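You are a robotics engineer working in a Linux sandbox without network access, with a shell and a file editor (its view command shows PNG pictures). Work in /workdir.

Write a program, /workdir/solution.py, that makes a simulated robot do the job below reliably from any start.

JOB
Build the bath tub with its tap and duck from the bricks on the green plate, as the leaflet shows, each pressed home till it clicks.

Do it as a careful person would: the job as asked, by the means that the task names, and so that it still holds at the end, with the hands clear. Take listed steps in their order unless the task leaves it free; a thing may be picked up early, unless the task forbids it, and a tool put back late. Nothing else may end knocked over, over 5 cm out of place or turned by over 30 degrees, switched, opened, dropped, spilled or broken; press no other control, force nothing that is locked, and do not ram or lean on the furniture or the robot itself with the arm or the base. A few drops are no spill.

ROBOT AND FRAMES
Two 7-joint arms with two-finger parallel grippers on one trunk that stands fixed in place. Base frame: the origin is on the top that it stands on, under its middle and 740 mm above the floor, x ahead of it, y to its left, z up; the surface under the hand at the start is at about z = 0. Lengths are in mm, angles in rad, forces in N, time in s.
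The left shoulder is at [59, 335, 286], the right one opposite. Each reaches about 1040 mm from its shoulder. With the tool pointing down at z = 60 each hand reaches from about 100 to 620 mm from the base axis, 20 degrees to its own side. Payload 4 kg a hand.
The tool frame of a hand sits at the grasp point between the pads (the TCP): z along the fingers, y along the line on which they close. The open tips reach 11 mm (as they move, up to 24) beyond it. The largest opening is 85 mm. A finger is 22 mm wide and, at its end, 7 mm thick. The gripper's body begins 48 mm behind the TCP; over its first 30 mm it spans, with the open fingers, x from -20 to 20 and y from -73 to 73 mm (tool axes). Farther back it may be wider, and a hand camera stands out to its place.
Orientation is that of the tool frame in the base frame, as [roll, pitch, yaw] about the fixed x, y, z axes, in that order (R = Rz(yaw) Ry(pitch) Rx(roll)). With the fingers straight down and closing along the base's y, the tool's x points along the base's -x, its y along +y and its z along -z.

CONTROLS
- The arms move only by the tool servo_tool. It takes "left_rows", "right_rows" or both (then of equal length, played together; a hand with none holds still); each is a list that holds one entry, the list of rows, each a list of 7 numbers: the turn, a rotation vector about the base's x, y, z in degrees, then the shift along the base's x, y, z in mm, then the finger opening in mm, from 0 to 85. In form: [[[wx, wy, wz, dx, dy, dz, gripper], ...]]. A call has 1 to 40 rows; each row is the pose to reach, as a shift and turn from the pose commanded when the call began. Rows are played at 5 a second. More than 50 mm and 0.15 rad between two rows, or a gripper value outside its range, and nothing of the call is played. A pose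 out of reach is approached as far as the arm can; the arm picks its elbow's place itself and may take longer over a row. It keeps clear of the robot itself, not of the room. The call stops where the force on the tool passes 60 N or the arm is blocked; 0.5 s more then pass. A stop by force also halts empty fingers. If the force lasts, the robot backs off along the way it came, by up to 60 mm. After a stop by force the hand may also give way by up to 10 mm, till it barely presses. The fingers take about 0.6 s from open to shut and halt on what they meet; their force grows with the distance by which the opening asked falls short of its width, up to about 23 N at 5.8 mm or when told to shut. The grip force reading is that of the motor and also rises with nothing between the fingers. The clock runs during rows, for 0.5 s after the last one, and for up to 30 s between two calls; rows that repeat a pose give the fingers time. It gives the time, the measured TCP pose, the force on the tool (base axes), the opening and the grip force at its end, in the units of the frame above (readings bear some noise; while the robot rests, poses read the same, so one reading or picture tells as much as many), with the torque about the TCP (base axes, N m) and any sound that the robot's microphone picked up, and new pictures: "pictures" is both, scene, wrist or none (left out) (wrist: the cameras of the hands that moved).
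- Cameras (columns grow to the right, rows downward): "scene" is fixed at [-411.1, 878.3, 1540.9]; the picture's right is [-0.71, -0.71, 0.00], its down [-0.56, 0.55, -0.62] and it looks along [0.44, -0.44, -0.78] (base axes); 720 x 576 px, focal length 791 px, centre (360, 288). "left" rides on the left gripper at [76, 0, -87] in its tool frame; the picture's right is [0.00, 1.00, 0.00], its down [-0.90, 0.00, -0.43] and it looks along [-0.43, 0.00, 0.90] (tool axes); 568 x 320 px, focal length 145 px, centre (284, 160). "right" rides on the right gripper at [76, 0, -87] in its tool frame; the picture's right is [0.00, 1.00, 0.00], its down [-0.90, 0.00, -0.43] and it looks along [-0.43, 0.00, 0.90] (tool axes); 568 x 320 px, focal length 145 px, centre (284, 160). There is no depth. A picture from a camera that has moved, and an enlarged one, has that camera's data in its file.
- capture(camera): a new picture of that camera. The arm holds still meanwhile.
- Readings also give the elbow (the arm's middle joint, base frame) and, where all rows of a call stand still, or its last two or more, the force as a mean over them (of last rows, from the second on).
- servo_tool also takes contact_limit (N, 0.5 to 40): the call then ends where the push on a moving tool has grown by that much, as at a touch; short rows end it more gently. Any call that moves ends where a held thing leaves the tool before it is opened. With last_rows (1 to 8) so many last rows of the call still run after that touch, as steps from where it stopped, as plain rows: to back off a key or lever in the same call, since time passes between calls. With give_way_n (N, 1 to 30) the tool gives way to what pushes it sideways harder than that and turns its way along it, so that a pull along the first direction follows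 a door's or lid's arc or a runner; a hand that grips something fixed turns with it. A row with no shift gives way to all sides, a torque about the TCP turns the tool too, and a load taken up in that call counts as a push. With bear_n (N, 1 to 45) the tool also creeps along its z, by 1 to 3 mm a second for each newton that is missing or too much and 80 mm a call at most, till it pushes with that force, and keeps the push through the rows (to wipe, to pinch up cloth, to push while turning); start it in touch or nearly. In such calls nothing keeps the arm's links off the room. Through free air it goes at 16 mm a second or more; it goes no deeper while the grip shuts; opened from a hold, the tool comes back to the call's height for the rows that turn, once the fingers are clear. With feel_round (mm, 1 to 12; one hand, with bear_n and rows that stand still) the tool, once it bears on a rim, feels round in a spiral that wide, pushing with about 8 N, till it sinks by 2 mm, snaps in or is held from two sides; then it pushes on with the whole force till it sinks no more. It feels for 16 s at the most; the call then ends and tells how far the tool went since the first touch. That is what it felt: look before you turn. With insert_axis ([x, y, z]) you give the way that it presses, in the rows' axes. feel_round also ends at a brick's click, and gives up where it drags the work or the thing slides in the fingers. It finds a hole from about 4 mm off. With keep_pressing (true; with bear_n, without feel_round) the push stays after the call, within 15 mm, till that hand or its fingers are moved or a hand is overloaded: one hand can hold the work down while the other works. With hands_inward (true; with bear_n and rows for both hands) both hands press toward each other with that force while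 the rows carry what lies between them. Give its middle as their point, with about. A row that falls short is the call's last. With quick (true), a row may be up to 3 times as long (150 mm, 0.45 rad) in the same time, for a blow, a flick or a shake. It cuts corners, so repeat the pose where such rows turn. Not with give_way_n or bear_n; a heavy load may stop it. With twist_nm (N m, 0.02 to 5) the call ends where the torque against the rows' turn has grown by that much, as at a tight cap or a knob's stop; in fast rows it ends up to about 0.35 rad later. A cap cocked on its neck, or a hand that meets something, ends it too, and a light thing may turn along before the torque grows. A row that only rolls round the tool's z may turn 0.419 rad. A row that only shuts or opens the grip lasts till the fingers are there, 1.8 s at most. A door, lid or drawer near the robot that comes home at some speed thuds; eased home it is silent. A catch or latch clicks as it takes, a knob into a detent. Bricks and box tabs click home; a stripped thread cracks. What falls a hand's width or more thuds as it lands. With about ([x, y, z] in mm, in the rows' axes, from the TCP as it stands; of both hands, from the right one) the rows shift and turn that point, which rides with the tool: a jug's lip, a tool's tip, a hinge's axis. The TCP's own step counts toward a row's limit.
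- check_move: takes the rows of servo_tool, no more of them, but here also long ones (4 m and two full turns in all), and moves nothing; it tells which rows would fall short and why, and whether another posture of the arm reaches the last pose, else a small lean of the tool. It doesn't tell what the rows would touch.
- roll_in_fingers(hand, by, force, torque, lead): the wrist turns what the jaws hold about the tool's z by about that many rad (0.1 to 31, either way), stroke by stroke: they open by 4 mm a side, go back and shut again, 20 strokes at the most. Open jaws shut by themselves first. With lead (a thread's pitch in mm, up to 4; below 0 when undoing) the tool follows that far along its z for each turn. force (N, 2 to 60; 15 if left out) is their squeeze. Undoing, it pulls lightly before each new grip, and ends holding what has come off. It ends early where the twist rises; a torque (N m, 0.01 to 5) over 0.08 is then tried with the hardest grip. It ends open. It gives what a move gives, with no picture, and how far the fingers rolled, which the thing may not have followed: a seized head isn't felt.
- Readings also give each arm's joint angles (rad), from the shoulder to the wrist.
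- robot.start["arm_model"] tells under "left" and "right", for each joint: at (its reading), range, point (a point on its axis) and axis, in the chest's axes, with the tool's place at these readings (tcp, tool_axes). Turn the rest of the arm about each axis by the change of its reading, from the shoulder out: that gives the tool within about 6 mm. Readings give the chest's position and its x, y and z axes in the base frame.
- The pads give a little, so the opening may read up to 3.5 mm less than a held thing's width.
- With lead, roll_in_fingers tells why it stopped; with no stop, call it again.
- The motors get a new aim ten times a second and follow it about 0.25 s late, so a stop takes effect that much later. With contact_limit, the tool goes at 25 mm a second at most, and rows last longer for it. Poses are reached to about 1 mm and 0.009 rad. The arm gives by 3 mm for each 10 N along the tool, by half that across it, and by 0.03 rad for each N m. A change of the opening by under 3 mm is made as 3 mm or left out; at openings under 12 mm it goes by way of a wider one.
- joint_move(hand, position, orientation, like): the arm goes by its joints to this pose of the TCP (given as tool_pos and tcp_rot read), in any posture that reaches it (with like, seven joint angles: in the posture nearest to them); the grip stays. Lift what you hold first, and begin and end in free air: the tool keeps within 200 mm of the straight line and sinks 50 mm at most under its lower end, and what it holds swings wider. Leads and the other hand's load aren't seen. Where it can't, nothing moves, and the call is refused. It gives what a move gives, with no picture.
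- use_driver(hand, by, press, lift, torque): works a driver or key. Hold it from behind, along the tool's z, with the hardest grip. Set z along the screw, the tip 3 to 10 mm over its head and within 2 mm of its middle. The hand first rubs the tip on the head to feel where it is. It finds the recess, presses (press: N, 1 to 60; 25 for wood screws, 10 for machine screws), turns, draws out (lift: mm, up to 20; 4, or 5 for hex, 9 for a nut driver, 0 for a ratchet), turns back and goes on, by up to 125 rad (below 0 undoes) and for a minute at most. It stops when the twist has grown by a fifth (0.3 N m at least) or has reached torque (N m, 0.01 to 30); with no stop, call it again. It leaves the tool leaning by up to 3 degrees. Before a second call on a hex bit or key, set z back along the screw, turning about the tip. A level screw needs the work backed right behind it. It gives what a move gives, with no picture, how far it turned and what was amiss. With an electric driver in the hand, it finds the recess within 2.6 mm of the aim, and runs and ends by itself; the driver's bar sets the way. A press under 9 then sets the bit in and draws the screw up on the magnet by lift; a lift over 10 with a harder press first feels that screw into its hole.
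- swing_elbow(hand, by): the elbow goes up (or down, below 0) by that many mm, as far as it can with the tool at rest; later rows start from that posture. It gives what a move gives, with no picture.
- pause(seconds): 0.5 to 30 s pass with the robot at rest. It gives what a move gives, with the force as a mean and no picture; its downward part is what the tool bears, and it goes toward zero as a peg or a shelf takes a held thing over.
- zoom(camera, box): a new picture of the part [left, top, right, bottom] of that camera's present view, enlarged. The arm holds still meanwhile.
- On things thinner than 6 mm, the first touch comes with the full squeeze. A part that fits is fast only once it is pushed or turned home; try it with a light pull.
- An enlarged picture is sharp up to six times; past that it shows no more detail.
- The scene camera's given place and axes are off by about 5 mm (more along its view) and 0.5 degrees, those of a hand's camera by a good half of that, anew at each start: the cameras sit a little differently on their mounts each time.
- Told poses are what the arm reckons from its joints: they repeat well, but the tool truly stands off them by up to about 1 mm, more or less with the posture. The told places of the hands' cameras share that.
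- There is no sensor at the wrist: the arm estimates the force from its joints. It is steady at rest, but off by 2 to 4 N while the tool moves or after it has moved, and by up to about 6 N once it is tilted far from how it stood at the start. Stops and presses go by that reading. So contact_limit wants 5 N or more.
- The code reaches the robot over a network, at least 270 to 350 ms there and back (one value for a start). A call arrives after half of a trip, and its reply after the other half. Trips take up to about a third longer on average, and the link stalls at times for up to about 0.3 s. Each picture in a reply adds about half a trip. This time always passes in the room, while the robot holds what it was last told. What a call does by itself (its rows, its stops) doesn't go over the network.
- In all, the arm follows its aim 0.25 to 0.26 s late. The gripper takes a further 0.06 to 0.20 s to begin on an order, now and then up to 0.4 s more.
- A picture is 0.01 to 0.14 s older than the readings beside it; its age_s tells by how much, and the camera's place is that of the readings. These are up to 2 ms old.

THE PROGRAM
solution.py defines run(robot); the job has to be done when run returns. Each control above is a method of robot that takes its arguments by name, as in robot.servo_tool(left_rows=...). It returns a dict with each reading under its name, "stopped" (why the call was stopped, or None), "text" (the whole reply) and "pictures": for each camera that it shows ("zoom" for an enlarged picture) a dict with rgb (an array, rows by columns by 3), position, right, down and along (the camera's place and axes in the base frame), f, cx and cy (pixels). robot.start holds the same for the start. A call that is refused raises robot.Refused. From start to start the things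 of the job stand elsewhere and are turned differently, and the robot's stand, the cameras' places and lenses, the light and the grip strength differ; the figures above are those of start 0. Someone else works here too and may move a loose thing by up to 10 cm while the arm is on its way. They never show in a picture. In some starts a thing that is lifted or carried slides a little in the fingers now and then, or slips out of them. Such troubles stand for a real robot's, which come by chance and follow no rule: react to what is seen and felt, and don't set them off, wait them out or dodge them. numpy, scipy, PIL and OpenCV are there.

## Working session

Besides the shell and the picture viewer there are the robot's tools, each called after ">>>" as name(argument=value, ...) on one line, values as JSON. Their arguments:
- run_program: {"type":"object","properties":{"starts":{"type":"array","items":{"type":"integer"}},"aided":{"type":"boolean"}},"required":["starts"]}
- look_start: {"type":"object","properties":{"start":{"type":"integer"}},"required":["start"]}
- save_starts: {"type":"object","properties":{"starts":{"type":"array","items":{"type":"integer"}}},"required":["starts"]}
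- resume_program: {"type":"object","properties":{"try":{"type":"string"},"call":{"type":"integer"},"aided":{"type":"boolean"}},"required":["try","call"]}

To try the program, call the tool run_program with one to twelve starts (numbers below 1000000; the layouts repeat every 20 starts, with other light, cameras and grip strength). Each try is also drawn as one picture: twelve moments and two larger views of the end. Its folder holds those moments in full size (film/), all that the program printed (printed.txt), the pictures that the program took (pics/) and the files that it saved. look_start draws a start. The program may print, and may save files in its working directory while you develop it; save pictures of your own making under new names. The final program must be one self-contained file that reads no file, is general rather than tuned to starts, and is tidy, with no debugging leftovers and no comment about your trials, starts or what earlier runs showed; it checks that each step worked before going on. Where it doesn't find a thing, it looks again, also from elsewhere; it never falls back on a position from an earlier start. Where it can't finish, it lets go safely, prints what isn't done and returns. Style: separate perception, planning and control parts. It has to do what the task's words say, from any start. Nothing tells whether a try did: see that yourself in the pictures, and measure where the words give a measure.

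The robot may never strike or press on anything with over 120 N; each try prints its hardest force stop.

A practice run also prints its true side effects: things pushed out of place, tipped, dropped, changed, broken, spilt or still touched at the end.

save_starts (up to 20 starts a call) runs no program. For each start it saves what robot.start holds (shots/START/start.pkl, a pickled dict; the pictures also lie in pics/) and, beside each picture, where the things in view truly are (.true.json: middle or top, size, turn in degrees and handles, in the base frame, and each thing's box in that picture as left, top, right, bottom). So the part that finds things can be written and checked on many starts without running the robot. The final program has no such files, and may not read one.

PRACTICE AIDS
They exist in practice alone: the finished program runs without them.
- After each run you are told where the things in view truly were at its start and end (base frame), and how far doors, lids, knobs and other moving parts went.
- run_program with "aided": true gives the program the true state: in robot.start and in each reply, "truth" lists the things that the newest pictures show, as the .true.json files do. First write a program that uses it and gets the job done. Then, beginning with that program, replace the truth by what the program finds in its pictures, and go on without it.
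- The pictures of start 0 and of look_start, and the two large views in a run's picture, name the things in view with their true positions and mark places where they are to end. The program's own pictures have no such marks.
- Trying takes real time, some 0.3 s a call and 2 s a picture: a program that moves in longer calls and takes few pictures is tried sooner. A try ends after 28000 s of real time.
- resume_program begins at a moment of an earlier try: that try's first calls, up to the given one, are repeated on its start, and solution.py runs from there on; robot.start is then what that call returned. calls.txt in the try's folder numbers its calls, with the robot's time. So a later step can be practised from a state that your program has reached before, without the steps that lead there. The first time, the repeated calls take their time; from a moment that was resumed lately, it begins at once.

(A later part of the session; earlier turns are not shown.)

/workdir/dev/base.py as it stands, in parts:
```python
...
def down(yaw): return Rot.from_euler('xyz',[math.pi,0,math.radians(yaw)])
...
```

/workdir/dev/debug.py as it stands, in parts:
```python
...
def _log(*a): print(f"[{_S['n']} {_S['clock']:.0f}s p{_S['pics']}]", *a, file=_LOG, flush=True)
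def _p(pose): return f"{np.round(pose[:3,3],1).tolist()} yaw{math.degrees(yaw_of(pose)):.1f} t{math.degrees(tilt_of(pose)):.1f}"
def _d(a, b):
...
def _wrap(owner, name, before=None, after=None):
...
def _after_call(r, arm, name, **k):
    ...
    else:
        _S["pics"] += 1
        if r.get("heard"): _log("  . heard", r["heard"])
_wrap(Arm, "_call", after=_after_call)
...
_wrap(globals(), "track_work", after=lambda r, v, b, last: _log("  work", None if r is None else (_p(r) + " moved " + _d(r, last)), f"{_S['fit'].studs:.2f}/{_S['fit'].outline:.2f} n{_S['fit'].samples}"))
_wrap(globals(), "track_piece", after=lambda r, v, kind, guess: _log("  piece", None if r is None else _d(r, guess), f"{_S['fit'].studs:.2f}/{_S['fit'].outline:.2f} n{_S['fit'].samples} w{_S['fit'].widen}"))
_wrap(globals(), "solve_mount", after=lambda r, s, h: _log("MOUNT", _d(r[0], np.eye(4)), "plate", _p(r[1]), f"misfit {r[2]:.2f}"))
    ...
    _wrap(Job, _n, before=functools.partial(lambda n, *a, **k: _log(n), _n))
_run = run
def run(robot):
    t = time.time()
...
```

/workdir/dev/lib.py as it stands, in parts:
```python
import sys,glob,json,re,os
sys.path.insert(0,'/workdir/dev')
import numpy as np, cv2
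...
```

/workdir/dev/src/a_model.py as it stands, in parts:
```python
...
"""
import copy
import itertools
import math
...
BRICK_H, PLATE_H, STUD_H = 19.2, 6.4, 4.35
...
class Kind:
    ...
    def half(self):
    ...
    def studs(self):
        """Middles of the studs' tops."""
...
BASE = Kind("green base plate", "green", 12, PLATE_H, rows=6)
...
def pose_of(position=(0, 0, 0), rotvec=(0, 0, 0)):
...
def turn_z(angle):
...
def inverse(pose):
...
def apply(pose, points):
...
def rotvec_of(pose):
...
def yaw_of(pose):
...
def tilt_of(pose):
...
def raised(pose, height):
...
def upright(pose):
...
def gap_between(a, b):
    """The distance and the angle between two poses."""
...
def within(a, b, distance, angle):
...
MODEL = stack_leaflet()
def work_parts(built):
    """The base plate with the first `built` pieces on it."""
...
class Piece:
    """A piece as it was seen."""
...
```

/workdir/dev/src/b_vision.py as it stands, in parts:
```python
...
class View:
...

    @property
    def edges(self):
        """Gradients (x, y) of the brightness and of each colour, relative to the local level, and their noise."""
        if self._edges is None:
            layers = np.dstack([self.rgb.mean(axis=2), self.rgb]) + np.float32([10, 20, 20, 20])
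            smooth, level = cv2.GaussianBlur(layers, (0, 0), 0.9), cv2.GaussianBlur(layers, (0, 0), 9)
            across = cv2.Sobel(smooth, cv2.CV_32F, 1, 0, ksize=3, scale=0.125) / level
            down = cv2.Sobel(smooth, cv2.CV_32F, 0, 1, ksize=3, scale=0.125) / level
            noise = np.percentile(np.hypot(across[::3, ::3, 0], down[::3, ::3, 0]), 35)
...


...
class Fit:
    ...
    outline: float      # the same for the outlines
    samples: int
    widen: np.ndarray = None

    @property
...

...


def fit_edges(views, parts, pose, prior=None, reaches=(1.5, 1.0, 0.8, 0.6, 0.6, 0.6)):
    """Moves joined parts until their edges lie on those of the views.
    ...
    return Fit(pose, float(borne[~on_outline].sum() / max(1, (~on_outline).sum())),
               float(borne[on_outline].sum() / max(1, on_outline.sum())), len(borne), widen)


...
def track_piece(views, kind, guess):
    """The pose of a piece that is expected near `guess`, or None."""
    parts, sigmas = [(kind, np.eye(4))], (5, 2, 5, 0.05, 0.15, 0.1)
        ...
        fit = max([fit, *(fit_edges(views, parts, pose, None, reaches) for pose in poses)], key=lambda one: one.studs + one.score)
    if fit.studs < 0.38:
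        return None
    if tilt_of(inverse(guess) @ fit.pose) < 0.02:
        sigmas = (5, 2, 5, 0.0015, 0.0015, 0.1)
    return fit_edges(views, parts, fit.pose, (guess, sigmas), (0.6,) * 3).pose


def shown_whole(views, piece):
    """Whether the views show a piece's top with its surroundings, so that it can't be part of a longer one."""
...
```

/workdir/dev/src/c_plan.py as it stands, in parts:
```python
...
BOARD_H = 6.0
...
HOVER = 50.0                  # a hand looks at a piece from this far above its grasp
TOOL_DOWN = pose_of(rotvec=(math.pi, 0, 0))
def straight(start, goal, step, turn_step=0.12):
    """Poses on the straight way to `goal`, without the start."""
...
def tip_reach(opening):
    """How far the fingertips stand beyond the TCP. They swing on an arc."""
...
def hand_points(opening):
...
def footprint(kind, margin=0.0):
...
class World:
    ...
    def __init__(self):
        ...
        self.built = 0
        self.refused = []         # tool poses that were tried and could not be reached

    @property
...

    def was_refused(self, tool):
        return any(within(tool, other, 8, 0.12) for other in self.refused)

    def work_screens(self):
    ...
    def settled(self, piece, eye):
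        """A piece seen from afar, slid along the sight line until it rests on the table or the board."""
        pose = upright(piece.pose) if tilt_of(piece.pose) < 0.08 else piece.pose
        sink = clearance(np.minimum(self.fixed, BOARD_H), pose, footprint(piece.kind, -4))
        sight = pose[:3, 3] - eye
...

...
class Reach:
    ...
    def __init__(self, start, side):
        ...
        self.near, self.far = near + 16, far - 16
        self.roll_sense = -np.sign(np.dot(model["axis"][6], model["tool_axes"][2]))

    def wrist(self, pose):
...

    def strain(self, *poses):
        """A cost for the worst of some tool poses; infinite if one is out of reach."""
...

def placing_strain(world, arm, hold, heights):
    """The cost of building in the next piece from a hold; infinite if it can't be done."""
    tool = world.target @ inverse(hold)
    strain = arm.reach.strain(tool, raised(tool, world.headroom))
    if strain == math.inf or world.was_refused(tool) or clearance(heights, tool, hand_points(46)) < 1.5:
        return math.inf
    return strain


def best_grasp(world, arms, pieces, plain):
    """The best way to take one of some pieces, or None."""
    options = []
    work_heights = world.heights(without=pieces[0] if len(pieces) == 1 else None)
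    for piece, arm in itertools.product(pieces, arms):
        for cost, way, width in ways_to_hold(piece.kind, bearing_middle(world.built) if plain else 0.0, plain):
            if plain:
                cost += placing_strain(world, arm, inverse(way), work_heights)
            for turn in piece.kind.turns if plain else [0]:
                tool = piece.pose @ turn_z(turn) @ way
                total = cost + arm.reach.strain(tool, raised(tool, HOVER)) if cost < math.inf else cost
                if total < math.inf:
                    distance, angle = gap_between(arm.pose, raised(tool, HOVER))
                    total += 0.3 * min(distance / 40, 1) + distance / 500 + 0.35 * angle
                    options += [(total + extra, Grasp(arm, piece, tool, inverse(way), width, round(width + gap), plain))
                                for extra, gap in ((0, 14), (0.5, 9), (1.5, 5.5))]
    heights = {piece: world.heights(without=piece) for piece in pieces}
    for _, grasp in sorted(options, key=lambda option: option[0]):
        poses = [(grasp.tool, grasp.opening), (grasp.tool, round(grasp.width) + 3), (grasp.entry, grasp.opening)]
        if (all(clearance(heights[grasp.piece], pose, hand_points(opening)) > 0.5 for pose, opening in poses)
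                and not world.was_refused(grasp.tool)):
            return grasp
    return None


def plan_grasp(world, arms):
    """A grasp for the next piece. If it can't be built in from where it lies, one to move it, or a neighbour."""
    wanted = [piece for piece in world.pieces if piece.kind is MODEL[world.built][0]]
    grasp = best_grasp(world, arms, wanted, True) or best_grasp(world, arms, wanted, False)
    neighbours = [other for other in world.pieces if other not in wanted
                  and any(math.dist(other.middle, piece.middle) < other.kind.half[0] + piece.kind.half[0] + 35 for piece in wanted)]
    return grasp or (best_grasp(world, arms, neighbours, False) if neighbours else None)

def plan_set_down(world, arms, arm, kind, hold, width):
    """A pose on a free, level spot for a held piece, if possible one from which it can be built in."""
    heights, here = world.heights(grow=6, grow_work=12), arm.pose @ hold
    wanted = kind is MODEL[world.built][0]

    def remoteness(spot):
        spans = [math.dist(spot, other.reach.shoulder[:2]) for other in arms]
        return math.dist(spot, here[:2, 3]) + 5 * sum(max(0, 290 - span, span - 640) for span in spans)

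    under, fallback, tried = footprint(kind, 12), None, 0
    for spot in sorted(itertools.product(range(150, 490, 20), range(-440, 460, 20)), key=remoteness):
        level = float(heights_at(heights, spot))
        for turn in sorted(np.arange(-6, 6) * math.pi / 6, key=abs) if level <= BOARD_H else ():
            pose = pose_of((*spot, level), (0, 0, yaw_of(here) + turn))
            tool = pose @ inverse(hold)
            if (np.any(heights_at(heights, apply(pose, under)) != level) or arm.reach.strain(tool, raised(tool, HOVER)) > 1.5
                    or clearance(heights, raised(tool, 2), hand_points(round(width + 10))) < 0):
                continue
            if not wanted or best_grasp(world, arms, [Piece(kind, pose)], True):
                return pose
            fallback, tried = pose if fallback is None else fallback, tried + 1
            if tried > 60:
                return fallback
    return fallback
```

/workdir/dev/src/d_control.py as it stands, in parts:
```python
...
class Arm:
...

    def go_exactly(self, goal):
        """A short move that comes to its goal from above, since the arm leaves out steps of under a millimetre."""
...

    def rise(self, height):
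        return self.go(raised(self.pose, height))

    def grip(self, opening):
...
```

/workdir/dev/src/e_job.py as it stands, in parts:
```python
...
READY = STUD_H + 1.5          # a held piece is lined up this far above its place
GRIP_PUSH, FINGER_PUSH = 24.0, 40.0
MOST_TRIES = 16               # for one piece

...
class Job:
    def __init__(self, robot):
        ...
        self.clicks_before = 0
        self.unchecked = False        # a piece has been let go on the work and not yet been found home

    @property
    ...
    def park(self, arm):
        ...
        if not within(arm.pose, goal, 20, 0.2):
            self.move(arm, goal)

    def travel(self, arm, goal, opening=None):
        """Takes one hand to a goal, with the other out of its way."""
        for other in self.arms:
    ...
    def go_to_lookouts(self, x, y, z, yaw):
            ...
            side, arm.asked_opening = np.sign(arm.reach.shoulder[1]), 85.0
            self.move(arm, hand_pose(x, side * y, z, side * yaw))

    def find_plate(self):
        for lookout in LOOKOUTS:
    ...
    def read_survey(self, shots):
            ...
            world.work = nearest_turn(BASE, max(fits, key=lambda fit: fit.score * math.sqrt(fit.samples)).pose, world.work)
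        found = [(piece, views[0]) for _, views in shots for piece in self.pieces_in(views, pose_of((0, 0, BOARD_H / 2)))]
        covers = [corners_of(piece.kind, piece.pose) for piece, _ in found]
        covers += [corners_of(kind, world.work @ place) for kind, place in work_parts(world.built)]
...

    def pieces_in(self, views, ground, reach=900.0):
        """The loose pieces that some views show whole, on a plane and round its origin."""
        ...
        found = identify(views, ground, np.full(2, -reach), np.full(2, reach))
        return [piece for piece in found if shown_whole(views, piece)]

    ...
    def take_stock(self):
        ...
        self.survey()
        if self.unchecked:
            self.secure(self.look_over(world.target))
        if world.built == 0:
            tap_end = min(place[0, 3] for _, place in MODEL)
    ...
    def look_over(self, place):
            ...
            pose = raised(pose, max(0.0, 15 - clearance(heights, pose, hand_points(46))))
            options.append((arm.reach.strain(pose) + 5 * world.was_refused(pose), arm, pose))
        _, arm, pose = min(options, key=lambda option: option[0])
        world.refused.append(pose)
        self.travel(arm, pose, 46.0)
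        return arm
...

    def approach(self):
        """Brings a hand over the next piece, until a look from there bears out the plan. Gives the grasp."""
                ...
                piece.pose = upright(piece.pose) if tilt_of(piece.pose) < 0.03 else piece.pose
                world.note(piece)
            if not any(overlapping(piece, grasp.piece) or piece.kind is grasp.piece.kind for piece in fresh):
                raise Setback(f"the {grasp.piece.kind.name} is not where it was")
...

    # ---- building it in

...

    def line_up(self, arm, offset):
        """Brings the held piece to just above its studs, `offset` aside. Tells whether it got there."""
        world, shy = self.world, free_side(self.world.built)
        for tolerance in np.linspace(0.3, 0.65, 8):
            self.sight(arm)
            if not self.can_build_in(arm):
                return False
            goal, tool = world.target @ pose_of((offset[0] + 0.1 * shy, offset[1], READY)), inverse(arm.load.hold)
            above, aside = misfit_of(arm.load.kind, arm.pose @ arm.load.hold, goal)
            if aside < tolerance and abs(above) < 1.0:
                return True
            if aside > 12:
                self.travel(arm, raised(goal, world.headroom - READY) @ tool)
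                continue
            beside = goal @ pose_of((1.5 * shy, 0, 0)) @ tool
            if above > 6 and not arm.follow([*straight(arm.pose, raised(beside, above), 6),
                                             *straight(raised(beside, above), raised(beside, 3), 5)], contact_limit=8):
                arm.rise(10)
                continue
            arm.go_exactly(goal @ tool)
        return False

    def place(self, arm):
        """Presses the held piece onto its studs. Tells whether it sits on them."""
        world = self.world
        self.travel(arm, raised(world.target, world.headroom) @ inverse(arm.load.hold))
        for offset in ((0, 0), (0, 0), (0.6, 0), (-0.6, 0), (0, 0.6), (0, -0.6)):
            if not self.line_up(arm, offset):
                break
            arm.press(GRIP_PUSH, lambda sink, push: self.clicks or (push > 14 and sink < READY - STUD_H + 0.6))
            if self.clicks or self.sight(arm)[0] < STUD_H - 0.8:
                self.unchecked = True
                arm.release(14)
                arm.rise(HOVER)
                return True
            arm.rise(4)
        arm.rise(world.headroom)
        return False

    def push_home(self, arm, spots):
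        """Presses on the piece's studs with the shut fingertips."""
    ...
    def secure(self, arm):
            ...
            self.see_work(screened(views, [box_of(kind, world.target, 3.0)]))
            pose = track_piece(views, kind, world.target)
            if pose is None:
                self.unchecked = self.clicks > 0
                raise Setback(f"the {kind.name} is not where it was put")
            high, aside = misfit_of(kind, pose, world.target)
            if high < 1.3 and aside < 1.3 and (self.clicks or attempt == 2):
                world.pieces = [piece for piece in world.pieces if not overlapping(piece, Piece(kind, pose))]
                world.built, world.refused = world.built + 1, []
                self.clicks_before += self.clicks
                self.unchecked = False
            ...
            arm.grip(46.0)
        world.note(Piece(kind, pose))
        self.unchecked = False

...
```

```bash
cd /workdir && cp -r dev/src dev/src_v1 && cat > dev/ed.py <<'E'
def sub(f,a,b):
    p='/workdir/dev/src/'+f; s=open(p).read(); assert s.count(a)==1,(f,a[:80],s.count(a)); open(p,'w').write(s.replace(a,b))
def between(f,a,z,b):
    """replace from the start of a up to (not including) z"""
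    p='/workdir/dev/src/'+f; s=open(p).read(); assert s.count(a)==1,(f,a,s.count(a)); i=s.index(a); j=s.index(z,i+1) if z else len(s); open(p,'w').write(s[:i]+b+s[j:])
E
cat > /tmp/e1.py <<'E'
import sys; sys.path.insert(0,'/workdir/dev')
from ed import *
# ---- vision
sub('b_vision.py','''    samples: int
    widen: np.ndarray = None
''','''    samples: int
''')
sub('b_vision.py',', len(borne), widen)',', len(borne))')
sub('b_vision.py','"""The pose of a piece that is expected near `guess`, or None."""','"""A piece that is expected near the pose `guess`, or None."""')
sub('b_vision.py','''    if fit.studs < 0.38:
        return None
''','''    if fit.studs < 0.38 or fit.score < 0.36:
        return None
''')
sub('b_vision.py','''    return fit_edges(views, parts, fit.pose, (guess, sigmas), (0.6,) * 3).pose
''','''    return Piece(kind, fit_edges(views, parts, fit.pose, (guess, sigmas), (0.6,) * 3).pose, fit.score)
''')
# ---- plan
sub('c_plan.py','''        self.refused = []         # tool poses that were tried and could not be reached
''','''        self.tried = []           # tool poses that have been tried since the last piece went home
''')
sub('c_plan.py','''    def was_refused(self, tool):
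        return any(within(tool, other, 8, 0.12) for other in self.refused)
''','''    def times_tried(self, tool):
        return sum(within(tool, other, 8, 0.12) for other in self.tried)

    def on_work(self, piece):
        return bool(np.all(np.abs(apply(inverse(self.work), piece.middle)[:2]) < BASE.half))

    def in_work(self, piece):
        """Whether what was seen as a loose piece is a part of the work itself."""
        return any(np.all(np.abs(apply(inverse(self.work @ place), piece.middle) - [0, 0, kind.height / 2])
                          < [*kind.half, kind.height / 2 + 1]) for kind, place in MODEL[:self.built])
''')
sub('c_plan.py','''        pose = upright(piece.pose) if tilt_of(piece.pose) < 0.08 else piece.pose
''','''        if self.on_work(piece):
            return piece
        pose = upright(piece.pose) if tilt_of(piece.pose) < 0.08 else piece.pose
''')
between('c_plan.py','def placing_strain','def plan_set_down','''def placing_strain(world, arm, hold, heights):
    """The cost of building in the next piece from a hold; infinite if it can't be done."""
    tool = world.target @ inverse(hold)
    strain = arm.reach.strain(tool, raised(tool, world.headroom))
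    if (strain == math.inf or clearance(heights, tool, hand_points(46)) < 1.5
            or clearance(heights, world.target, footprint(MODEL[world.built][0], -5)) < -STUD_H - 3):
        return math.inf
    return strain + 2 * world.times_tried(tool)


def best_grasp(world, arms, pieces, plain):
    """The best way to take one of some pieces, or None. What has been tried before counts against a way."""
    options = []
    heights = {piece: world.heights(without=piece) for piece in pieces}
    for piece, arm in itertools.product(pieces, arms):
        for cost, way, width in ways_to_hold(piece.kind, bearing_middle(world.built) if plain else 0.0, plain):
            if plain:
                cost += placing_strain(world, arm, inverse(way), heights[piece])
            for turn in piece.kind.turns if plain else [0]:
                tool = piece.pose @ turn_z(turn) @ way
                total = cost + arm.reach.strain(tool, raised(tool, HOVER)) if cost < math.inf else cost
                if total < math.inf and (tried := world.times_tried(tool)) < 2:
                    distance, angle = gap_between(arm.pose, raised(tool, HOVER))
                    total += 4 * tried + 0.3 * min(distance / 40, 1) + distance / 500 + 0.35 * angle
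                    options += [(total + extra, Grasp(arm, piece, tool, inverse(way), width, round(width + gap), plain))
                                for extra, gap in ((0, 14), (0.5, 9), (1.5, 5.5))]
    for _, grasp in sorted(options, key=lambda option: option[0]):
        poses = [(grasp.tool, grasp.opening), (grasp.tool, round(grasp.width) + 3), (grasp.entry, grasp.opening)]
        if all(clearance(heights[grasp.piece], pose, hand_points(opening)) > 0.5 for pose, opening in poses):
            return grasp
    return None


def plan_grasp(world, arms):
    """A grasp for the next piece. If it can't be built in from where it lies, one to move it, or a neighbour.

    A piece that has fallen onto the work comes first.
    """
    wanted = [piece for piece in world.pieces if piece.kind is MODEL[world.built][0]]
    strays = [piece for piece in world.pieces if world.on_work(piece)]
    neighbours = [other for other in world.pieces if other not in wanted
                  and any(math.dist(other.middle, piece.middle) < other.kind.half[0] + piece.kind.half[0] + 35 for piece in wanted)]
    choices = [([piece for piece in strays if piece in wanted], True), (strays, False),
               (wanted, True), (wanted, False), (neighbours, False)]
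    return next(filter(None, (best_grasp(world, arms, pieces, plain) for pieces, plain in choices)), None)


''')
between('c_plan.py','def plan_set_down',None,'''def plan_set_down(world, arms, arm, kind, hold, width):
    """A pose over a free, level spot at which to let a held piece go, if possible one from which it can be built in."""
    heights, here = world.heights(grow=6, grow_work=12), arm.pose @ hold
    wanted, hand = kind is MODEL[world.built][0], hand_points(round(width + 10))
    stilts = max(0.0, -apply(inverse(hold), hand)[:, 2].min())

    def remoteness(spot):
        spans = [math.dist(spot, other.reach.shoulder[:2]) for other in arms]
        return math.dist(spot, here[:2, 3]) + 5 * sum(max(0, 290 - span, span - 640) for span in spans)

    under, fallback, tried = footprint(kind, 12), None, 0
    for spot in sorted(itertools.product(range(150, 490, 20), range(-440, 460, 20)), key=remoteness):
        level = float(heights_at(heights, spot))
        for turn in sorted(np.arange(-6, 6) * math.pi / 6, key=abs) if level <= BOARD_H and stilts < 15 else ():
            pose = pose_of((*spot, level), (0, 0, yaw_of(here) + turn))
            tool = raised(pose, stilts) @ inverse(hold)
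            if (np.any(heights_at(heights, apply(pose, under)) != level) or arm.reach.strain(tool, raised(tool, HOVER)) > 1.5
                    or clearance(heights, raised(tool, 2), hand) < 0 or world.times_tried(tool)):
                continue
            if not wanted or best_grasp(world, arms, [Piece(kind, pose)], True):
                return raised(pose, stilts)
            fallback, tried = raised(pose, stilts) if fallback is None else fallback, tried + 1
            if tried > 60:
                return fallback
    return fallback


''')
sub('c_plan.py','''        self.roll_sense = -np.sign(np.dot(model["axis"][6], model["tool_axes"][2]))
''','''        self.swing_sense = np.sign(model["axis"][0][2])
        self.roll_sense = -np.sign(np.dot(model["axis"][6], model["tool_axes"][2]))
''')
sub('c_plan.py','''    def strain(self, *poses):''','''    def plain_posture(self, pose):
        """Joint angles near to those with which the arm stands in one upright plane, its hand high and pointing down."""
        return [float(self.swing_sense * self.wrist(pose)[1]), 0.0, 0.0, 1.85, 0.0, 1.4, float(self.roll_sense * self.roll(pose))]

    def strain(self, *poses):''')
# ---- control
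sub('d_control.py','''    def rise(self, height):
        return self.go(raised(self.pose, height))
''','''    def shift(self, step):
        return self.go(pose_of(step) @ self.pose)

    def rise(self, height):
        return self.shift((0, 0, height))

    def untwist(self):
        """With the hand high up: undoes the twist that the upper arm gathers as it moves about."""
        if abs(self.joints[2]) > 1.0:
            with contextlib.suppress(Setback):
                self._call("joint_move", hand=self.side, position=self.pose[:3, 3].tolist(), like=self.reach.plain_posture(self.pose),
                           orientation=Rotation.from_matrix(self.pose[:3, :3]).as_euler("xyz").tolist())
''')
sub('a_model.py','import copy\n','import contextlib\nimport copy\n')
# ---- job
sub('e_job.py','''GRIP_PUSH, FINGER_PUSH = 24.0, 40.0
MOST_TRIES = 16 ''','''SHY = 1.0                     # and this far away from a neighbour on its own level
GRIP_PUSH, FINGER_PUSH = 24.0, 40.0
MOST_TRIES = 24 ''')
sub('e_job.py','''            self.move(arm, goal)

    def travel''','''            self.move(arm, goal)
            arm.untwist()

    def travel''')
sub('e_job.py','''            self.move(arm, hand_pose(x, side * y, z, side * yaw))
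''','''            self.move(arm, hand_pose(x, side * y, z, side * yaw))
            arm.untwist()
''')
sub('e_job.py','''        found = [(piece, views[0]) for _, views in shots for piece in self.pieces_in(views, pose_of((0, 0, BOARD_H / 2)))]
''','''        grounds = [(pose_of((0, 0, BOARD_H / 2)), 900.0), *((ground, 130.0) for ground in world.ledges if self.dropped)]
        found = [(piece, views[0]) for _, views in shots for ground in grounds for piece in self.pieces_in(views, *ground)]
''')
sub('c_plan.py','''    @property
    def missing(self):''','''    @property
    def ledges(self):
        """The planes on the work on which a fallen piece can lie."""
        tops = {round(place[2, 3] + kind.height + STUD_H, 1) for kind, place in work_parts(self.built)}
        return [self.work @ pose_of((0, 0, top)) for top in sorted(tops)]

    @property
    def missing(self):''')
sub('e_job.py','''    def pieces_in(self, views, ground, reach=900.0):''','''    def pieces_in(self, views, ground, reach):''')
sub('e_job.py','''if shown_whole(views, piece)]''','''if shown_whole(views, piece) and not self.world.in_work(piece)]''')
sub('e_job.py','''        self.unchecked = False        # a piece has been let go on the work and not yet been found home
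''','''        self.unchecked = False        # a piece has been let go on the work and not yet been found home
''')
sub('e_job.py','for ground in world.ledges if self.dropped)]','for ground in world.ledges)]')
sub('e_job.py','''        if self.unchecked:
            self.secure(self.look_over(world.target))
''','''        if self.unchecked or any(piece.kind is MODEL[world.built][0] and within(piece.pose, world.target, 15, math.inf)
                                 for piece in world.pieces):
            self.secure(self.look_over(world.target))
''')
sub('e_job.py','5 * world.was_refused(pose)','5 * world.times_tried(pose)')
sub('e_job.py','''        world.refused.append(pose)
''','''        world.tried.append(pose)
''')
between('e_job.py','    def approach(self):','    # ---- building it in','''    def look_at(self, arm, piece):
        """The pieces that a hand sees from over a known one. That one is also sought where it should lie."""
        views = arm.look()
        fresh = self.pieces_in(views, upright(piece.pose), 150.0)
        if not any(overlapping(other, piece) for other in fresh):
            again = track_piece(views, piece.kind, piece.pose)
            if again and again.score > 0.5 and not self.world.in_work(again):
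                fresh.append(again)
        for other in fresh:
            other.pose = upright(other.pose) if tilt_of(other.pose) < 0.03 else other.pose
        return fresh

    def approach(self):
        """Brings a hand over the next piece, until a look from there bears out the plan. Gives the grasp."""
        world, fresh = self.world, []
        for _ in range(7):
            grasp = plan_grasp(world, self.arms)
            if grasp is None:
                world.tried.clear()
                raise Setback(f"no {MODEL[world.built][0].name} is to be had")
            if grasp.piece in fresh and within(grasp.arm.pose, grasp.hover, 14, 0.35):
                return grasp
            world.tried.append(grasp.tool)
            self.travel(grasp.arm, grasp.hover, max(46.0, grasp.opening))
            fresh = self.look_at(grasp.arm, grasp.piece)
            world.pieces.remove(grasp.piece)
            for piece in fresh:
                world.note(piece)
            if not any(overlapping(piece, grasp.piece) or piece.kind is grasp.piece.kind for piece in fresh):
                raise Setback(f"the {grasp.piece.kind.name} is not where it was")
            world.tried.pop()
        raise Setback("the looks at a piece do not agree")

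    def pick(self, grasp):
        arm, kind = grasp.arm, grasp.piece.kind
        self.world.tried.append(grasp.tool)
        arm.asked_opening = grasp.opening
        arrived = arm.go(grasp.entry, contact_limit=12) and arm.go(grasp.tool, 5, contact_limit=8)
        if not within(arm.pose, grasp.tool, 2.5, 0.04):
            arm.go(grasp.entry)
            raise Setback(f"the fingers did not get down to the {kind.name}")
        if not arrived:
            arm.rise(1.5)
        arm.grip(0.0)
        self.world.pieces.remove(grasp.piece)
        if not arm.holds(grasp.width):
            arm.grip(grasp.opening)
            arm.go(grasp.entry)
            raise Setback(f"the fingers did not get hold of the {kind.name}")
        arm.load = Load(kind, grasp.hold, grasp.width)
        arm.go(grasp.entry, 8)

    def see_load(self, arm, views):
        """Measures how the piece lies in the hand. Gives its pose."""
        load = arm.load
        piece = track_piece(views, load.kind, arm.pose @ load.hold)
        if piece is None:
            raise Setback(f"the {load.kind.name} is not to be seen in the hand")
        load.hold = inverse(arm.pose) @ piece.pose
        return piece.pose

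    def set_down(self, arm):
        """Puts the held piece on a free spot. One that hangs askew is let go from an upright hand."""
        world, load = self.world, arm.load
        square = pose_of((0, 0, tip_reach(load.width) + 8)) @ TOOL_DOWN
        for hold in (load.hold, square):
            spot = plan_set_down(world, self.arms, arm, load.kind, hold, load.width)
            if spot is not None:
                break
        else:
            world.tried.clear()
            raise Setback(f"there is no free spot for the {load.kind.name}")
        tool = spot @ inverse(hold)
        world.tried.append(tool)
        self.travel(arm, raised(tool, HOVER))
        world.tried.pop()
        if hold is load.hold and (piece := track_piece(arm.look(), load.kind, arm.pose @ hold)):
            hold = inverse(arm.pose) @ piece.pose
            tool = spot @ inverse(hold)
        if arm.go(raised(tool, 10), contact_limit=8):
            arm.go(raised(tool, -10), 2, contact_limit=5)
        pose = upright(arm.pose @ hold)
        world.note(Piece(load.kind, raised(pose, heights_at(world.fixed, pose[:3, 3]) - pose[2, 3])))
        arm.release(10)
        arm.rise(HOVER)

''')
between('e_job.py','    def line_up(self, arm, offset):','    def push_home','''    def line_up(self, arm, offset):
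        """Brings the held piece to just above its studs, `offset` aside. Tells whether it got there.

        The arm makes small turns only roughly, so a piece that is nearly square is shifted and not turned.
        """
        world, kind = self.world, arm.load.kind
        for tolerance in np.linspace(0.5, 1.0, 8):
            self.sight(arm)
            if not self.can_build_in(arm):
                return False
            pose, goal = arm.pose @ arm.load.hold, world.target @ pose_of((*offset, READY))
            step, turn = goal[:3, 3] - pose[:3, 3], rotvec_of(inverse(goal) @ pose)
            square = np.all(np.abs(turn) < tolerance * np.array([0.02, 0.02, min(0.018, 0.65 / kind.half[0])]))
            if square and np.all(np.abs(step) < tolerance * np.array([1, 1, 1.5])):
                return True
            tool = pose_of(step) @ arm.pose if square else goal @ inverse(arm.load.hold)
            if math.hypot(*step[:2]) > 12:
                self.travel(arm, raised(tool, world.headroom - READY))
            elif not arm.settle(tool):
                arm.rise(10)
        return False

    def sits_on_studs(self, arm):
        """After a push with no click: whether the piece had better be let go and pressed from above."""
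        high, aside = self.sight(arm)
        if high < STUD_H - 0.8 or (aside < 1.3 and high < READY and not self.can_build_in(arm)):
            return True
        arm.rise(5)
        if self.sight(arm)[0] > high + 2:
            return False
        arm.rise(-5)
        return True

    def place(self, arm):
        """Presses the held piece onto its studs. Tells whether it sits on them."""
        world, shy = self.world, np.array([SHY * free_side(self.world.built), 0])
        world.tried.append(world.target @ inverse(arm.load.hold))
        self.travel(arm, raised(world.tried[-1], world.headroom))
        for offset in np.array([(0, 0), (0, 0), (0.6, 0), (-0.6, 0), (0, 0.6), (0, -0.6)]):
            if not self.line_up(arm, offset + shy):
                break
            goal = apply(world.target, [*(offset + 0.2 * shy), STUD_H + 0.3])
            arm.shift(goal - (arm.pose @ arm.load.hold)[:3, 3])
            arm.press(GRIP_PUSH, lambda sink, push: self.clicks or sink > READY or (push > 14 and sink < 0.9))
            if self.clicks or self.sits_on_studs(arm):
                self.unchecked = True
                arm.release(14)
                arm.rise(HOVER)
                return True
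        arm.rise(world.headroom)
        return False

''')
between('d_control.py','    def go_exactly','    def shift','''    def settle(self, goal):
        """Comes down onto a near goal from straight above, since the arm leaves out steps of under a millimetre."""
        above = raised(goal, max(3.0, self.pose[2, 3] - goal[2, 3]))
        poses = [*straight(self.pose, above, 6), *straight(above, goal, 4)]
        return self.follow(poses, **({"contact_limit": 8} if len(poses) > 3 else {}))

''')
sub('e_job.py','''            pose = track_piece(views, kind, world.target)
            if pose is None:
                self.unchecked = self.clicks > 0
                raise Setback(f"the {kind.name} is not where it was put")
            high, aside = misfit_of(kind, pose, world.target)
            if high < 1.3 and aside < 1.3 and (self.clicks or attempt == 2):
                world.pieces = [piece for piece in world.pieces if not overlapping(piece, Piece(kind, pose))]
                world.built, world.refused = world.built + 1, []
''','''            piece = track_piece(views, kind, world.target)
            if piece is None or world.in_work(piece):
                self.unchecked = self.clicks > 0
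                raise Setback(f"the {kind.name} is not where it was put")
            high, aside = misfit_of(kind, piece.pose, world.target)
            if abs(high) < 1.3 and aside < 1.3 and (self.clicks or attempt == 2):
                world.pieces = [other for other in world.pieces if not overlapping(other, piece)]
                world.built, world.tried = world.built + 1, []
''')
sub('e_job.py','world.note(Piece(kind, pose))\n        self.unchecked','world.note(piece)\n        self.unchecked')
E
python /tmp/e1.py && python - <<'E'
p='/workdir/dev/debug.py'; s=open(p).read()
s=s.replace('''None if r is None else _d(r, guess), f"{_S['fit'].studs:.2f}/{_S['fit'].outline:.2f} n{_S['fit'].samples} w{_S['fit'].widen}"''','''None if r is None else _d(r.pose, guess), f"{_S['fit'].studs:.2f}/{_S['fit'].outline:.2f} n{_S['fit'].samples}"''')
s=s.replace('''    else:
        _S["pics"] += 1''','''    elif name == "joint_move":
        _log("  . joint_move", arm.side, _p(arm.pose), np.round(arm.joints, 1).tolist(), r.get("stopped") or "")
    else:
        _S["pics"] += 1''')
s=s.replace('''_run = run
''','''def _before_release(arm, gap):
    job = _S["job"]
    if BIAS and job.unchecked and job.clicks:
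        try:
            job.sight.__wrapped__(job, arm)
            t = job.world.target; o = inverse(t) @ arm.pose @ arm.load.hold
            _log("BIAS", arm.side, job.world.built, _d(arm.pose @ arm.load.hold, t), "camera at", round(math.degrees(yaw_of(inverse(t) @ arm.pose))))
        except Setback: pass
BIAS = True
_wrap(Arm, "release", before=_before_release)
_wrap(Job, "build", before=lambda job: _S.update(job=job))
_run = run
''')
open(p,'w').write(s)
E
grep -n "refused\|go_exactly" dev/src/*.py; dev/make.sh; cat /tmp/t_plan.py | head -50
```

```text
dev/src/d_control.py:46:            raise Setback(f"the {self.side} arm refused a call: {refusal}") from refusal
1758 solution.py
exec(open('/workdir/dev/lib.py').read())
import pickle,time
from truth import load
NAMES={'pink round':FOOT,'white two-by-eight':WHITE_8,'white two-by-four':WHITE_4,'white two-by-two':WHITE_2,'light blue':WATER,'grey round':PIPE,'grey two-by-three':SPOUT,'yellow two-by-three':BODY,'orange':BEAK,'yellow two-by-two':HEAD}
class A:
    def __init__(s,st,side):
        s.side=side; s.reach=Reach(st,side); s.pose=pose_of((250,560 if side=='left' else -560,330))@turn_z(0.8 if side=='left' else -0.8)@TOOL_DOWN; s.joints=np.zeros(7); s.opening=46
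for s in range(20):
    st=pickle.load(open(f'/workdir/shots/{s}/start.pkl','rb')); arms=[A(st,'left'),A(st,'right')]
    w=World(); T=load(s); bd=table_grid()
    for t in T:
        if 'leaflet' in t['name']:
            x0=t['centre'][0]-96
            for k in range(0,140,2): fill(bd,[[x0+k,95],[x0+k,640],[800,640],[800,95]],min(275,10+2*k))
        if 'green' in t['name']: w.work=pose_of((*t['centre'][:2],6),(0,0,math.radians(t['yaw'])))
        for n,k in NAMES.items():
            if t['name'].startswith(n): w.pieces.append(Piece(k,pose_of((*t['centre'][:2],0.0),(0,0,math.radians(t['yaw'])))))
    w.set_fixed(None,bd,[a.reach.shoulder for a in arms])
    out=[]; t0=time.time()
    while w.built<14:
        g=plan_grasp(w,arms)
        if g is None: out.append('NONE'); w.built+=1; continue
        r=route(g.arm,g.hover,w.travel_heights())
        w.pieces.remove(g.piece)
        tag=g.arm.side[0].upper()+('' if g.opening==46 else str(g.opening))
        if g.direct: w.built+=1; out.append(tag)
        else:
            g.arm.pose=g.hover
            p=plan_set_down(w,arms,g.arm,g.piece.kind,g.hold,g.width)
            out.append(f"[{tag} lean{math.degrees(tilt_of(g.tool)):.0f} {g.piece.kind.name} {g.piece.pose[:2,3].round().astype(int).tolist()}->{p[:2,3].round().astype(int).tolist()}]")
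            w.pieces.append(Piece(g.piece.kind,p))
            g.arm.__init__(st,g.arm.side)
        if len(out)>30: break
    print(s,f'{time.time()-t0:.1f}s',' '.join(out))
```

```bash
cd /workdir; ls; ls dev dev/src; wc -l dev/src/*.py solution.py
```

```text
dev
pics
runs
shots
solution.py
start0
dev:
base.py
debug.py
ed.py
lib.py
make.sh
maps.py
src
src_v1
sum.py
truth.py

dev/src:
a_model.py
b_vision.py
c_plan.py
d_control.py
e_job.py
   170 dev/src/a_model.py
   557 dev/src/b_vision.py
   405 dev/src/c_plan.py
   130 dev/src/d_control.py
   424 dev/src/e_job.py
  1758 solution.py
  3444 total
```

```bash
cd /workdir; cat dev/src/a_model.py; cat dev/make.sh; cat dev/debug.py
```

```text
"""Builds the brick bath tub of the leaflet on the green base plate.

Parts of this file: the model, perception, planning, control, and the job itself.
Lengths are in mm, angles in rad. A pose is a 4 x 4 matrix. A piece's own frame lies in
the middle of its underside, with x along its length and z up through its studs.
"""
import contextlib
import copy
import itertools
import math
from collections import Counter
from dataclasses import dataclass
from functools import lru_cache

import cv2
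import numpy as np
from scipy.optimize import least_squares
from scipy.spatial import KDTree
from scipy.spatial.transform import Rotation

# ======================================================================================
# The model
# ======================================================================================

PITCH = 16.0
BRICK_H, PLATE_H, STUD_H = 19.2, 6.4, 4.35
STUD_R, HOLE_R = 4.67, 2.92
PLAY = 0.2                    # a piece is this much smaller than its share of the stud grid


@dataclass(frozen=True)
class Kind:
    """A sort of piece."""
    name: str
    colour: str
    cols: int
    height: float
    rows: int = 2
    round: bool = False

    @property
    def half(self):
        return np.array([self.cols * PITCH - PLAY, self.rows * PITCH - PLAY]) / 2

    @property
    def studs(self):
        """Middles of the studs' tops."""
        return np.array([[(i - (self.cols - 1) / 2) * PITCH, (j - (self.rows - 1) / 2) * PITCH,
                          self.height + STUD_H] for i in range(self.cols) for j in range(self.rows)])

    @property
    def turns(self):
        """Turns about z that leave the piece looking the same."""
        count = 4 if self.cols == self.rows else 2
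        return [2 * math.pi * k / count for k in range(count)]


BASE = Kind("green base plate", "green", 12, PLATE_H, rows=6)
FOOT = Kind("pink round brick", "pink", 2, BRICK_H, round=True)
WHITE_8 = Kind("white 2x8 brick", "white", 8, BRICK_H)
WHITE_4 = Kind("white 2x4 brick", "white", 4, BRICK_H)
WHITE_2 = Kind("white 2x2 brick", "white", 2, BRICK_H)
WATER = Kind("light blue 2x4 plate", "blue", 4, PLATE_H)
PIPE = Kind("grey round brick", "grey", 2, BRICK_H, round=True)
SPOUT = Kind("grey 2x3 plate", "grey", 3, PLATE_H)
BODY = Kind("yellow 2x3 brick", "yellow", 3, BRICK_H)
BEAK = Kind("orange 2x3 plate", "orange", 3, PLATE_H)
HEAD = Kind("yellow 2x2 brick", "yellow", 2, BRICK_H)

# The leaflet in its order: each piece with the first of the base plate's twelve stud
# columns that it covers. All pieces lie along the plate's two middle rows.
LEAFLET = [(FOOT, 2), (FOOT, 8), (WHITE_8, 2), (WHITE_4, 1), (WHITE_2, 5), (WHITE_4, 7),
           (WATER, 3), (WATER, 7), (PIPE, 1), (PIPE, 1), (SPOUT, 1), (BODY, 7), (BEAK, 6), (HEAD, 7)]
KINDS = list(dict.fromkeys(kind for kind, _ in LEAFLET))


def pose_of(position=(0, 0, 0), rotvec=(0, 0, 0)):
    pose = np.eye(4)
    pose[:3, :3] = Rotation.from_rotvec(np.array(rotvec, float)).as_matrix()
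    pose[:3, 3] = position
    return pose


def turn_z(angle):
    return pose_of(rotvec=(0, 0, angle))


def inverse(pose):
    result = np.eye(4)
    result[:3, :3] = pose[:3, :3].T
    result[:3, 3] = -pose[:3, :3].T @ pose[:3, 3]
    return result


def apply(pose, points):
    return np.asarray(points, float) @ pose[:3, :3].T + pose[:3, 3]


def rotvec_of(pose):
    return Rotation.from_matrix(pose[:3, :3]).as_rotvec()


def yaw_of(pose):
    return math.atan2(pose[1, 0], pose[0, 0])


def tilt_of(pose):
    return math.acos(min(1.0, abs(pose[2, 2])))


def wrap(angle):
    return (angle + math.pi) % (2 * math.pi) - math.pi


def raised(pose, height):
    return pose_of((0, 0, height)) @ pose


def upright(pose):
    return pose_of(pose[:3, 3], (0, 0, yaw_of(pose)))


def gap_between(a, b):
    """The distance and the angle between two poses."""
    return np.linalg.norm(a[:3, 3] - b[:3, 3]), np.linalg.norm(rotvec_of(inverse(a) @ b))


def within(a, b, distance, angle):
    return all(np.less(gap_between(a, b), (distance, angle)))


def nearest_turn(kind, pose, like):
    return min((pose @ turn_z(turn) for turn in kind.turns), key=lambda other: gap_between(other, like)[1])


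def stack_leaflet():
    """Each piece of the leaflet with its pose on the base plate."""
    level = np.full(BASE.cols, BASE.height)
    parts = []
    for kind, first in LEAFLET:
        foot = level[first:first + kind.cols].max()
        level[first:first + kind.cols] = foot + kind.height
        parts.append((kind, pose_of(((first + (kind.cols - BASE.cols) / 2) * PITCH, 0, foot))))
    return parts


MODEL = stack_leaflet()


def work_parts(built):
    """The base plate with the first `built` pieces on it."""
    return [(BASE, np.eye(4)), *MODEL[:built]]


def corners_of(kind, pose):
    return apply(pose, list(itertools.product(*zip([*-kind.half, 0], [*kind.half, kind.height + STUD_H]))))


@dataclass(eq=False)
class Piece:
    """A piece as it was seen."""
    kind: Kind
    pose: np.ndarray
    score: float = 1.0

    @property
    def middle(self):
        return apply(self.pose, [0, 0, self.kind.height / 2])


#!/bin/bash
# make.sh [final] : joins the sources into solution.py (with dev logging unless "final")
cd /workdir
cat dev/src/*.py > /tmp/sol.py
if [ "$1" != final ]; then cat dev/debug.py >> /tmp/sol.py; [ -n "$1" ] && cat "$1" >> /tmp/sol.py; fi
python -m py_compile /tmp/sol.py && cp /tmp/sol.py solution.py && wc -l solution.py


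# ---------------------------------------------------------------- dev logging (not in the final file)
import functools, time, traceback, pickle
np.set_printoptions(precision=2, suppress=True, linewidth=220)
_LOG = open("log.txt", "w"); _S = dict(n=0, clock=0, pics=0, truth=None, job=None)
def _log(*a): print(f"[{_S['n']} {_S['clock']:.0f}s p{_S['pics']}]", *a, file=_LOG, flush=True)
def _p(pose): return f"{np.round(pose[:3,3],1).tolist()} yaw{math.degrees(yaw_of(pose)):.1f} t{math.degrees(tilt_of(pose)):.1f}"
def _d(a, b):
    o = inverse(b) @ a
    return f"{np.round(o[:3,3],2).tolist()} r{np.round(np.degrees(rotvec_of(o)),2).tolist()}"
def _wrap(owner, name, before=None, after=None):
    get = (lambda: owner[name]) if isinstance(owner, dict) else (lambda: getattr(owner, name))
    f = get()
    @functools.wraps(f)
    def g(*a, **k):
        if before: before(*a, **k)
        try: r = f(*a, **k)
        except Setback as e:
            if not getattr(e, "logged", 0): e.logged = 1; _log("SETBACK in", name, ":", e)
            raise
        if after: after(r, *a, **k)
        return r
    owner.__setitem__(name, g) if isinstance(owner, dict) else setattr(owner, name, g)
def _after_call(r, arm, name, **k):
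    _S["n"] += 1; _S["clock"] = r.get("clock", _S["clock"])
    if r.get("truth"): _S["truth"] = r["truth"]
    if name == "servo_tool":
        rows = k[arm.side + "_rows"][0]
        _log(f"  . {arm.side[0]} {len(rows)}r {np.round(rows[-1][3:6],1).tolist()} -> {_p(arm.pose)} F{arm.force} o{arm.opening:.1f} g{r.get(arm.side+'_grasp_force')}",
             r.get("stopped") or "", r.get("heard") or "", (np.round(arm.joints, 1).tolist() if len(rows) > 12 else ""))
    elif name == "joint_move":
        _log("  . joint_move", arm.side, _p(arm.pose), np.round(arm.joints, 1).tolist(), r.get("stopped") or "")
    else:
        _S["pics"] += 1
        if r.get("heard"): _log("  . heard", r["heard"])
_wrap(Arm, "_call", after=_after_call)
def _fit(r, views, parts, pose, prior=None, reaches=None): _S["fit"] = r
_wrap(globals(), "fit_edges", after=_fit)
_wrap(globals(), "track_work", after=lambda r, v, b, last: _log("  work", None if r is None else (_p(r) + " moved " + _d(r, last)), f"{_S['fit'].studs:.2f}/{_S['fit'].outline:.2f} n{_S['fit'].samples}"))
_wrap(globals(), "track_piece", after=lambda r, v, kind, guess: _log("  piece", None if r is None else _d(r.pose, guess), f"{_S['fit'].studs:.2f}/{_S['fit'].outline:.2f} n{_S['fit'].samples}"))
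_wrap(globals(), "solve_mount", after=lambda r, s, h: _log("MOUNT", _d(r[0], np.eye(4)), "plate", _p(r[1]), f"misfit {r[2]:.2f}"))
_wrap(globals(), "plan_grasp", after=lambda g, *a: _log("plan", g and f"{g.arm.side} {g.piece.kind.name} at {_p(g.piece.pose)} s{g.piece.score:.2f} direct={g.direct} open{g.opening} tool {_p(g.tool)}"))
_wrap(globals(), "plan_set_down", after=lambda p, *a: _log("set down at", p is not None and _p(p)))
def _survey(r, job, shots):
    w = job.world
    _log("SURVEY work", _p(w.work), "board", None if w.board is None else w.board.round().tolist(), "missing", [k.name for k in w.missing])
    for p in w.pieces: _log("     -", p.kind.name, _p(p.pose), f"{p.score:.2f}")
_wrap(Job, "read_survey", after=_survey)
_wrap(Job, "sight", after=lambda r, job, arm: _log("  sight: piece in target", _d(arm.pose @ arm.load.hold, job.world.target), "tips in piece", apply(inverse(arm.load.hold), [0, 0, tip_reach(arm.load.width)])))
_wrap(Job, "advance", before=lambda job: _log(f"===== {job.world.built} {MODEL[job.world.built][0].name}"))
_wrap(Job, "secure", before=lambda job, *a: _log("secure; clicks", job.clicks), after=lambda r, job, *a: _log("built", job.world.built))
_wrap(Arm, "press", before=lambda arm, limit, e: _log("press", limit))
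for _n in ("take_stock", "pick", "place", "set_down", "push_home", "approach", "calibrate"):
    _wrap(Job, _n, before=functools.partial(lambda n, *a, **k: _log(n), _n))
def _before_release(arm, gap):
    job = _S["job"]
    if BIAS and job.unchecked and job.clicks:
        try:
            job.sight.__wrapped__(job, arm)
            t = job.world.target; o = inverse(t) @ arm.pose @ arm.load.hold
            _log("BIAS", arm.side, job.world.built, _d(arm.pose @ arm.load.hold, t), "camera at", round(math.degrees(yaw_of(inverse(t) @ arm.pose))))
        except Setback: pass
BIAS = True
_wrap(Arm, "release", before=_before_release)
_wrap(Job, "build", before=lambda job: _S.update(job=job))
_run = run
def run(robot):
    t = time.time()
    try: _run(robot)
    except Exception: _log(traceback.format_exc()); raise
    _log("END real", round(time.time() - t), "cpu", round(time.process_time()))
```

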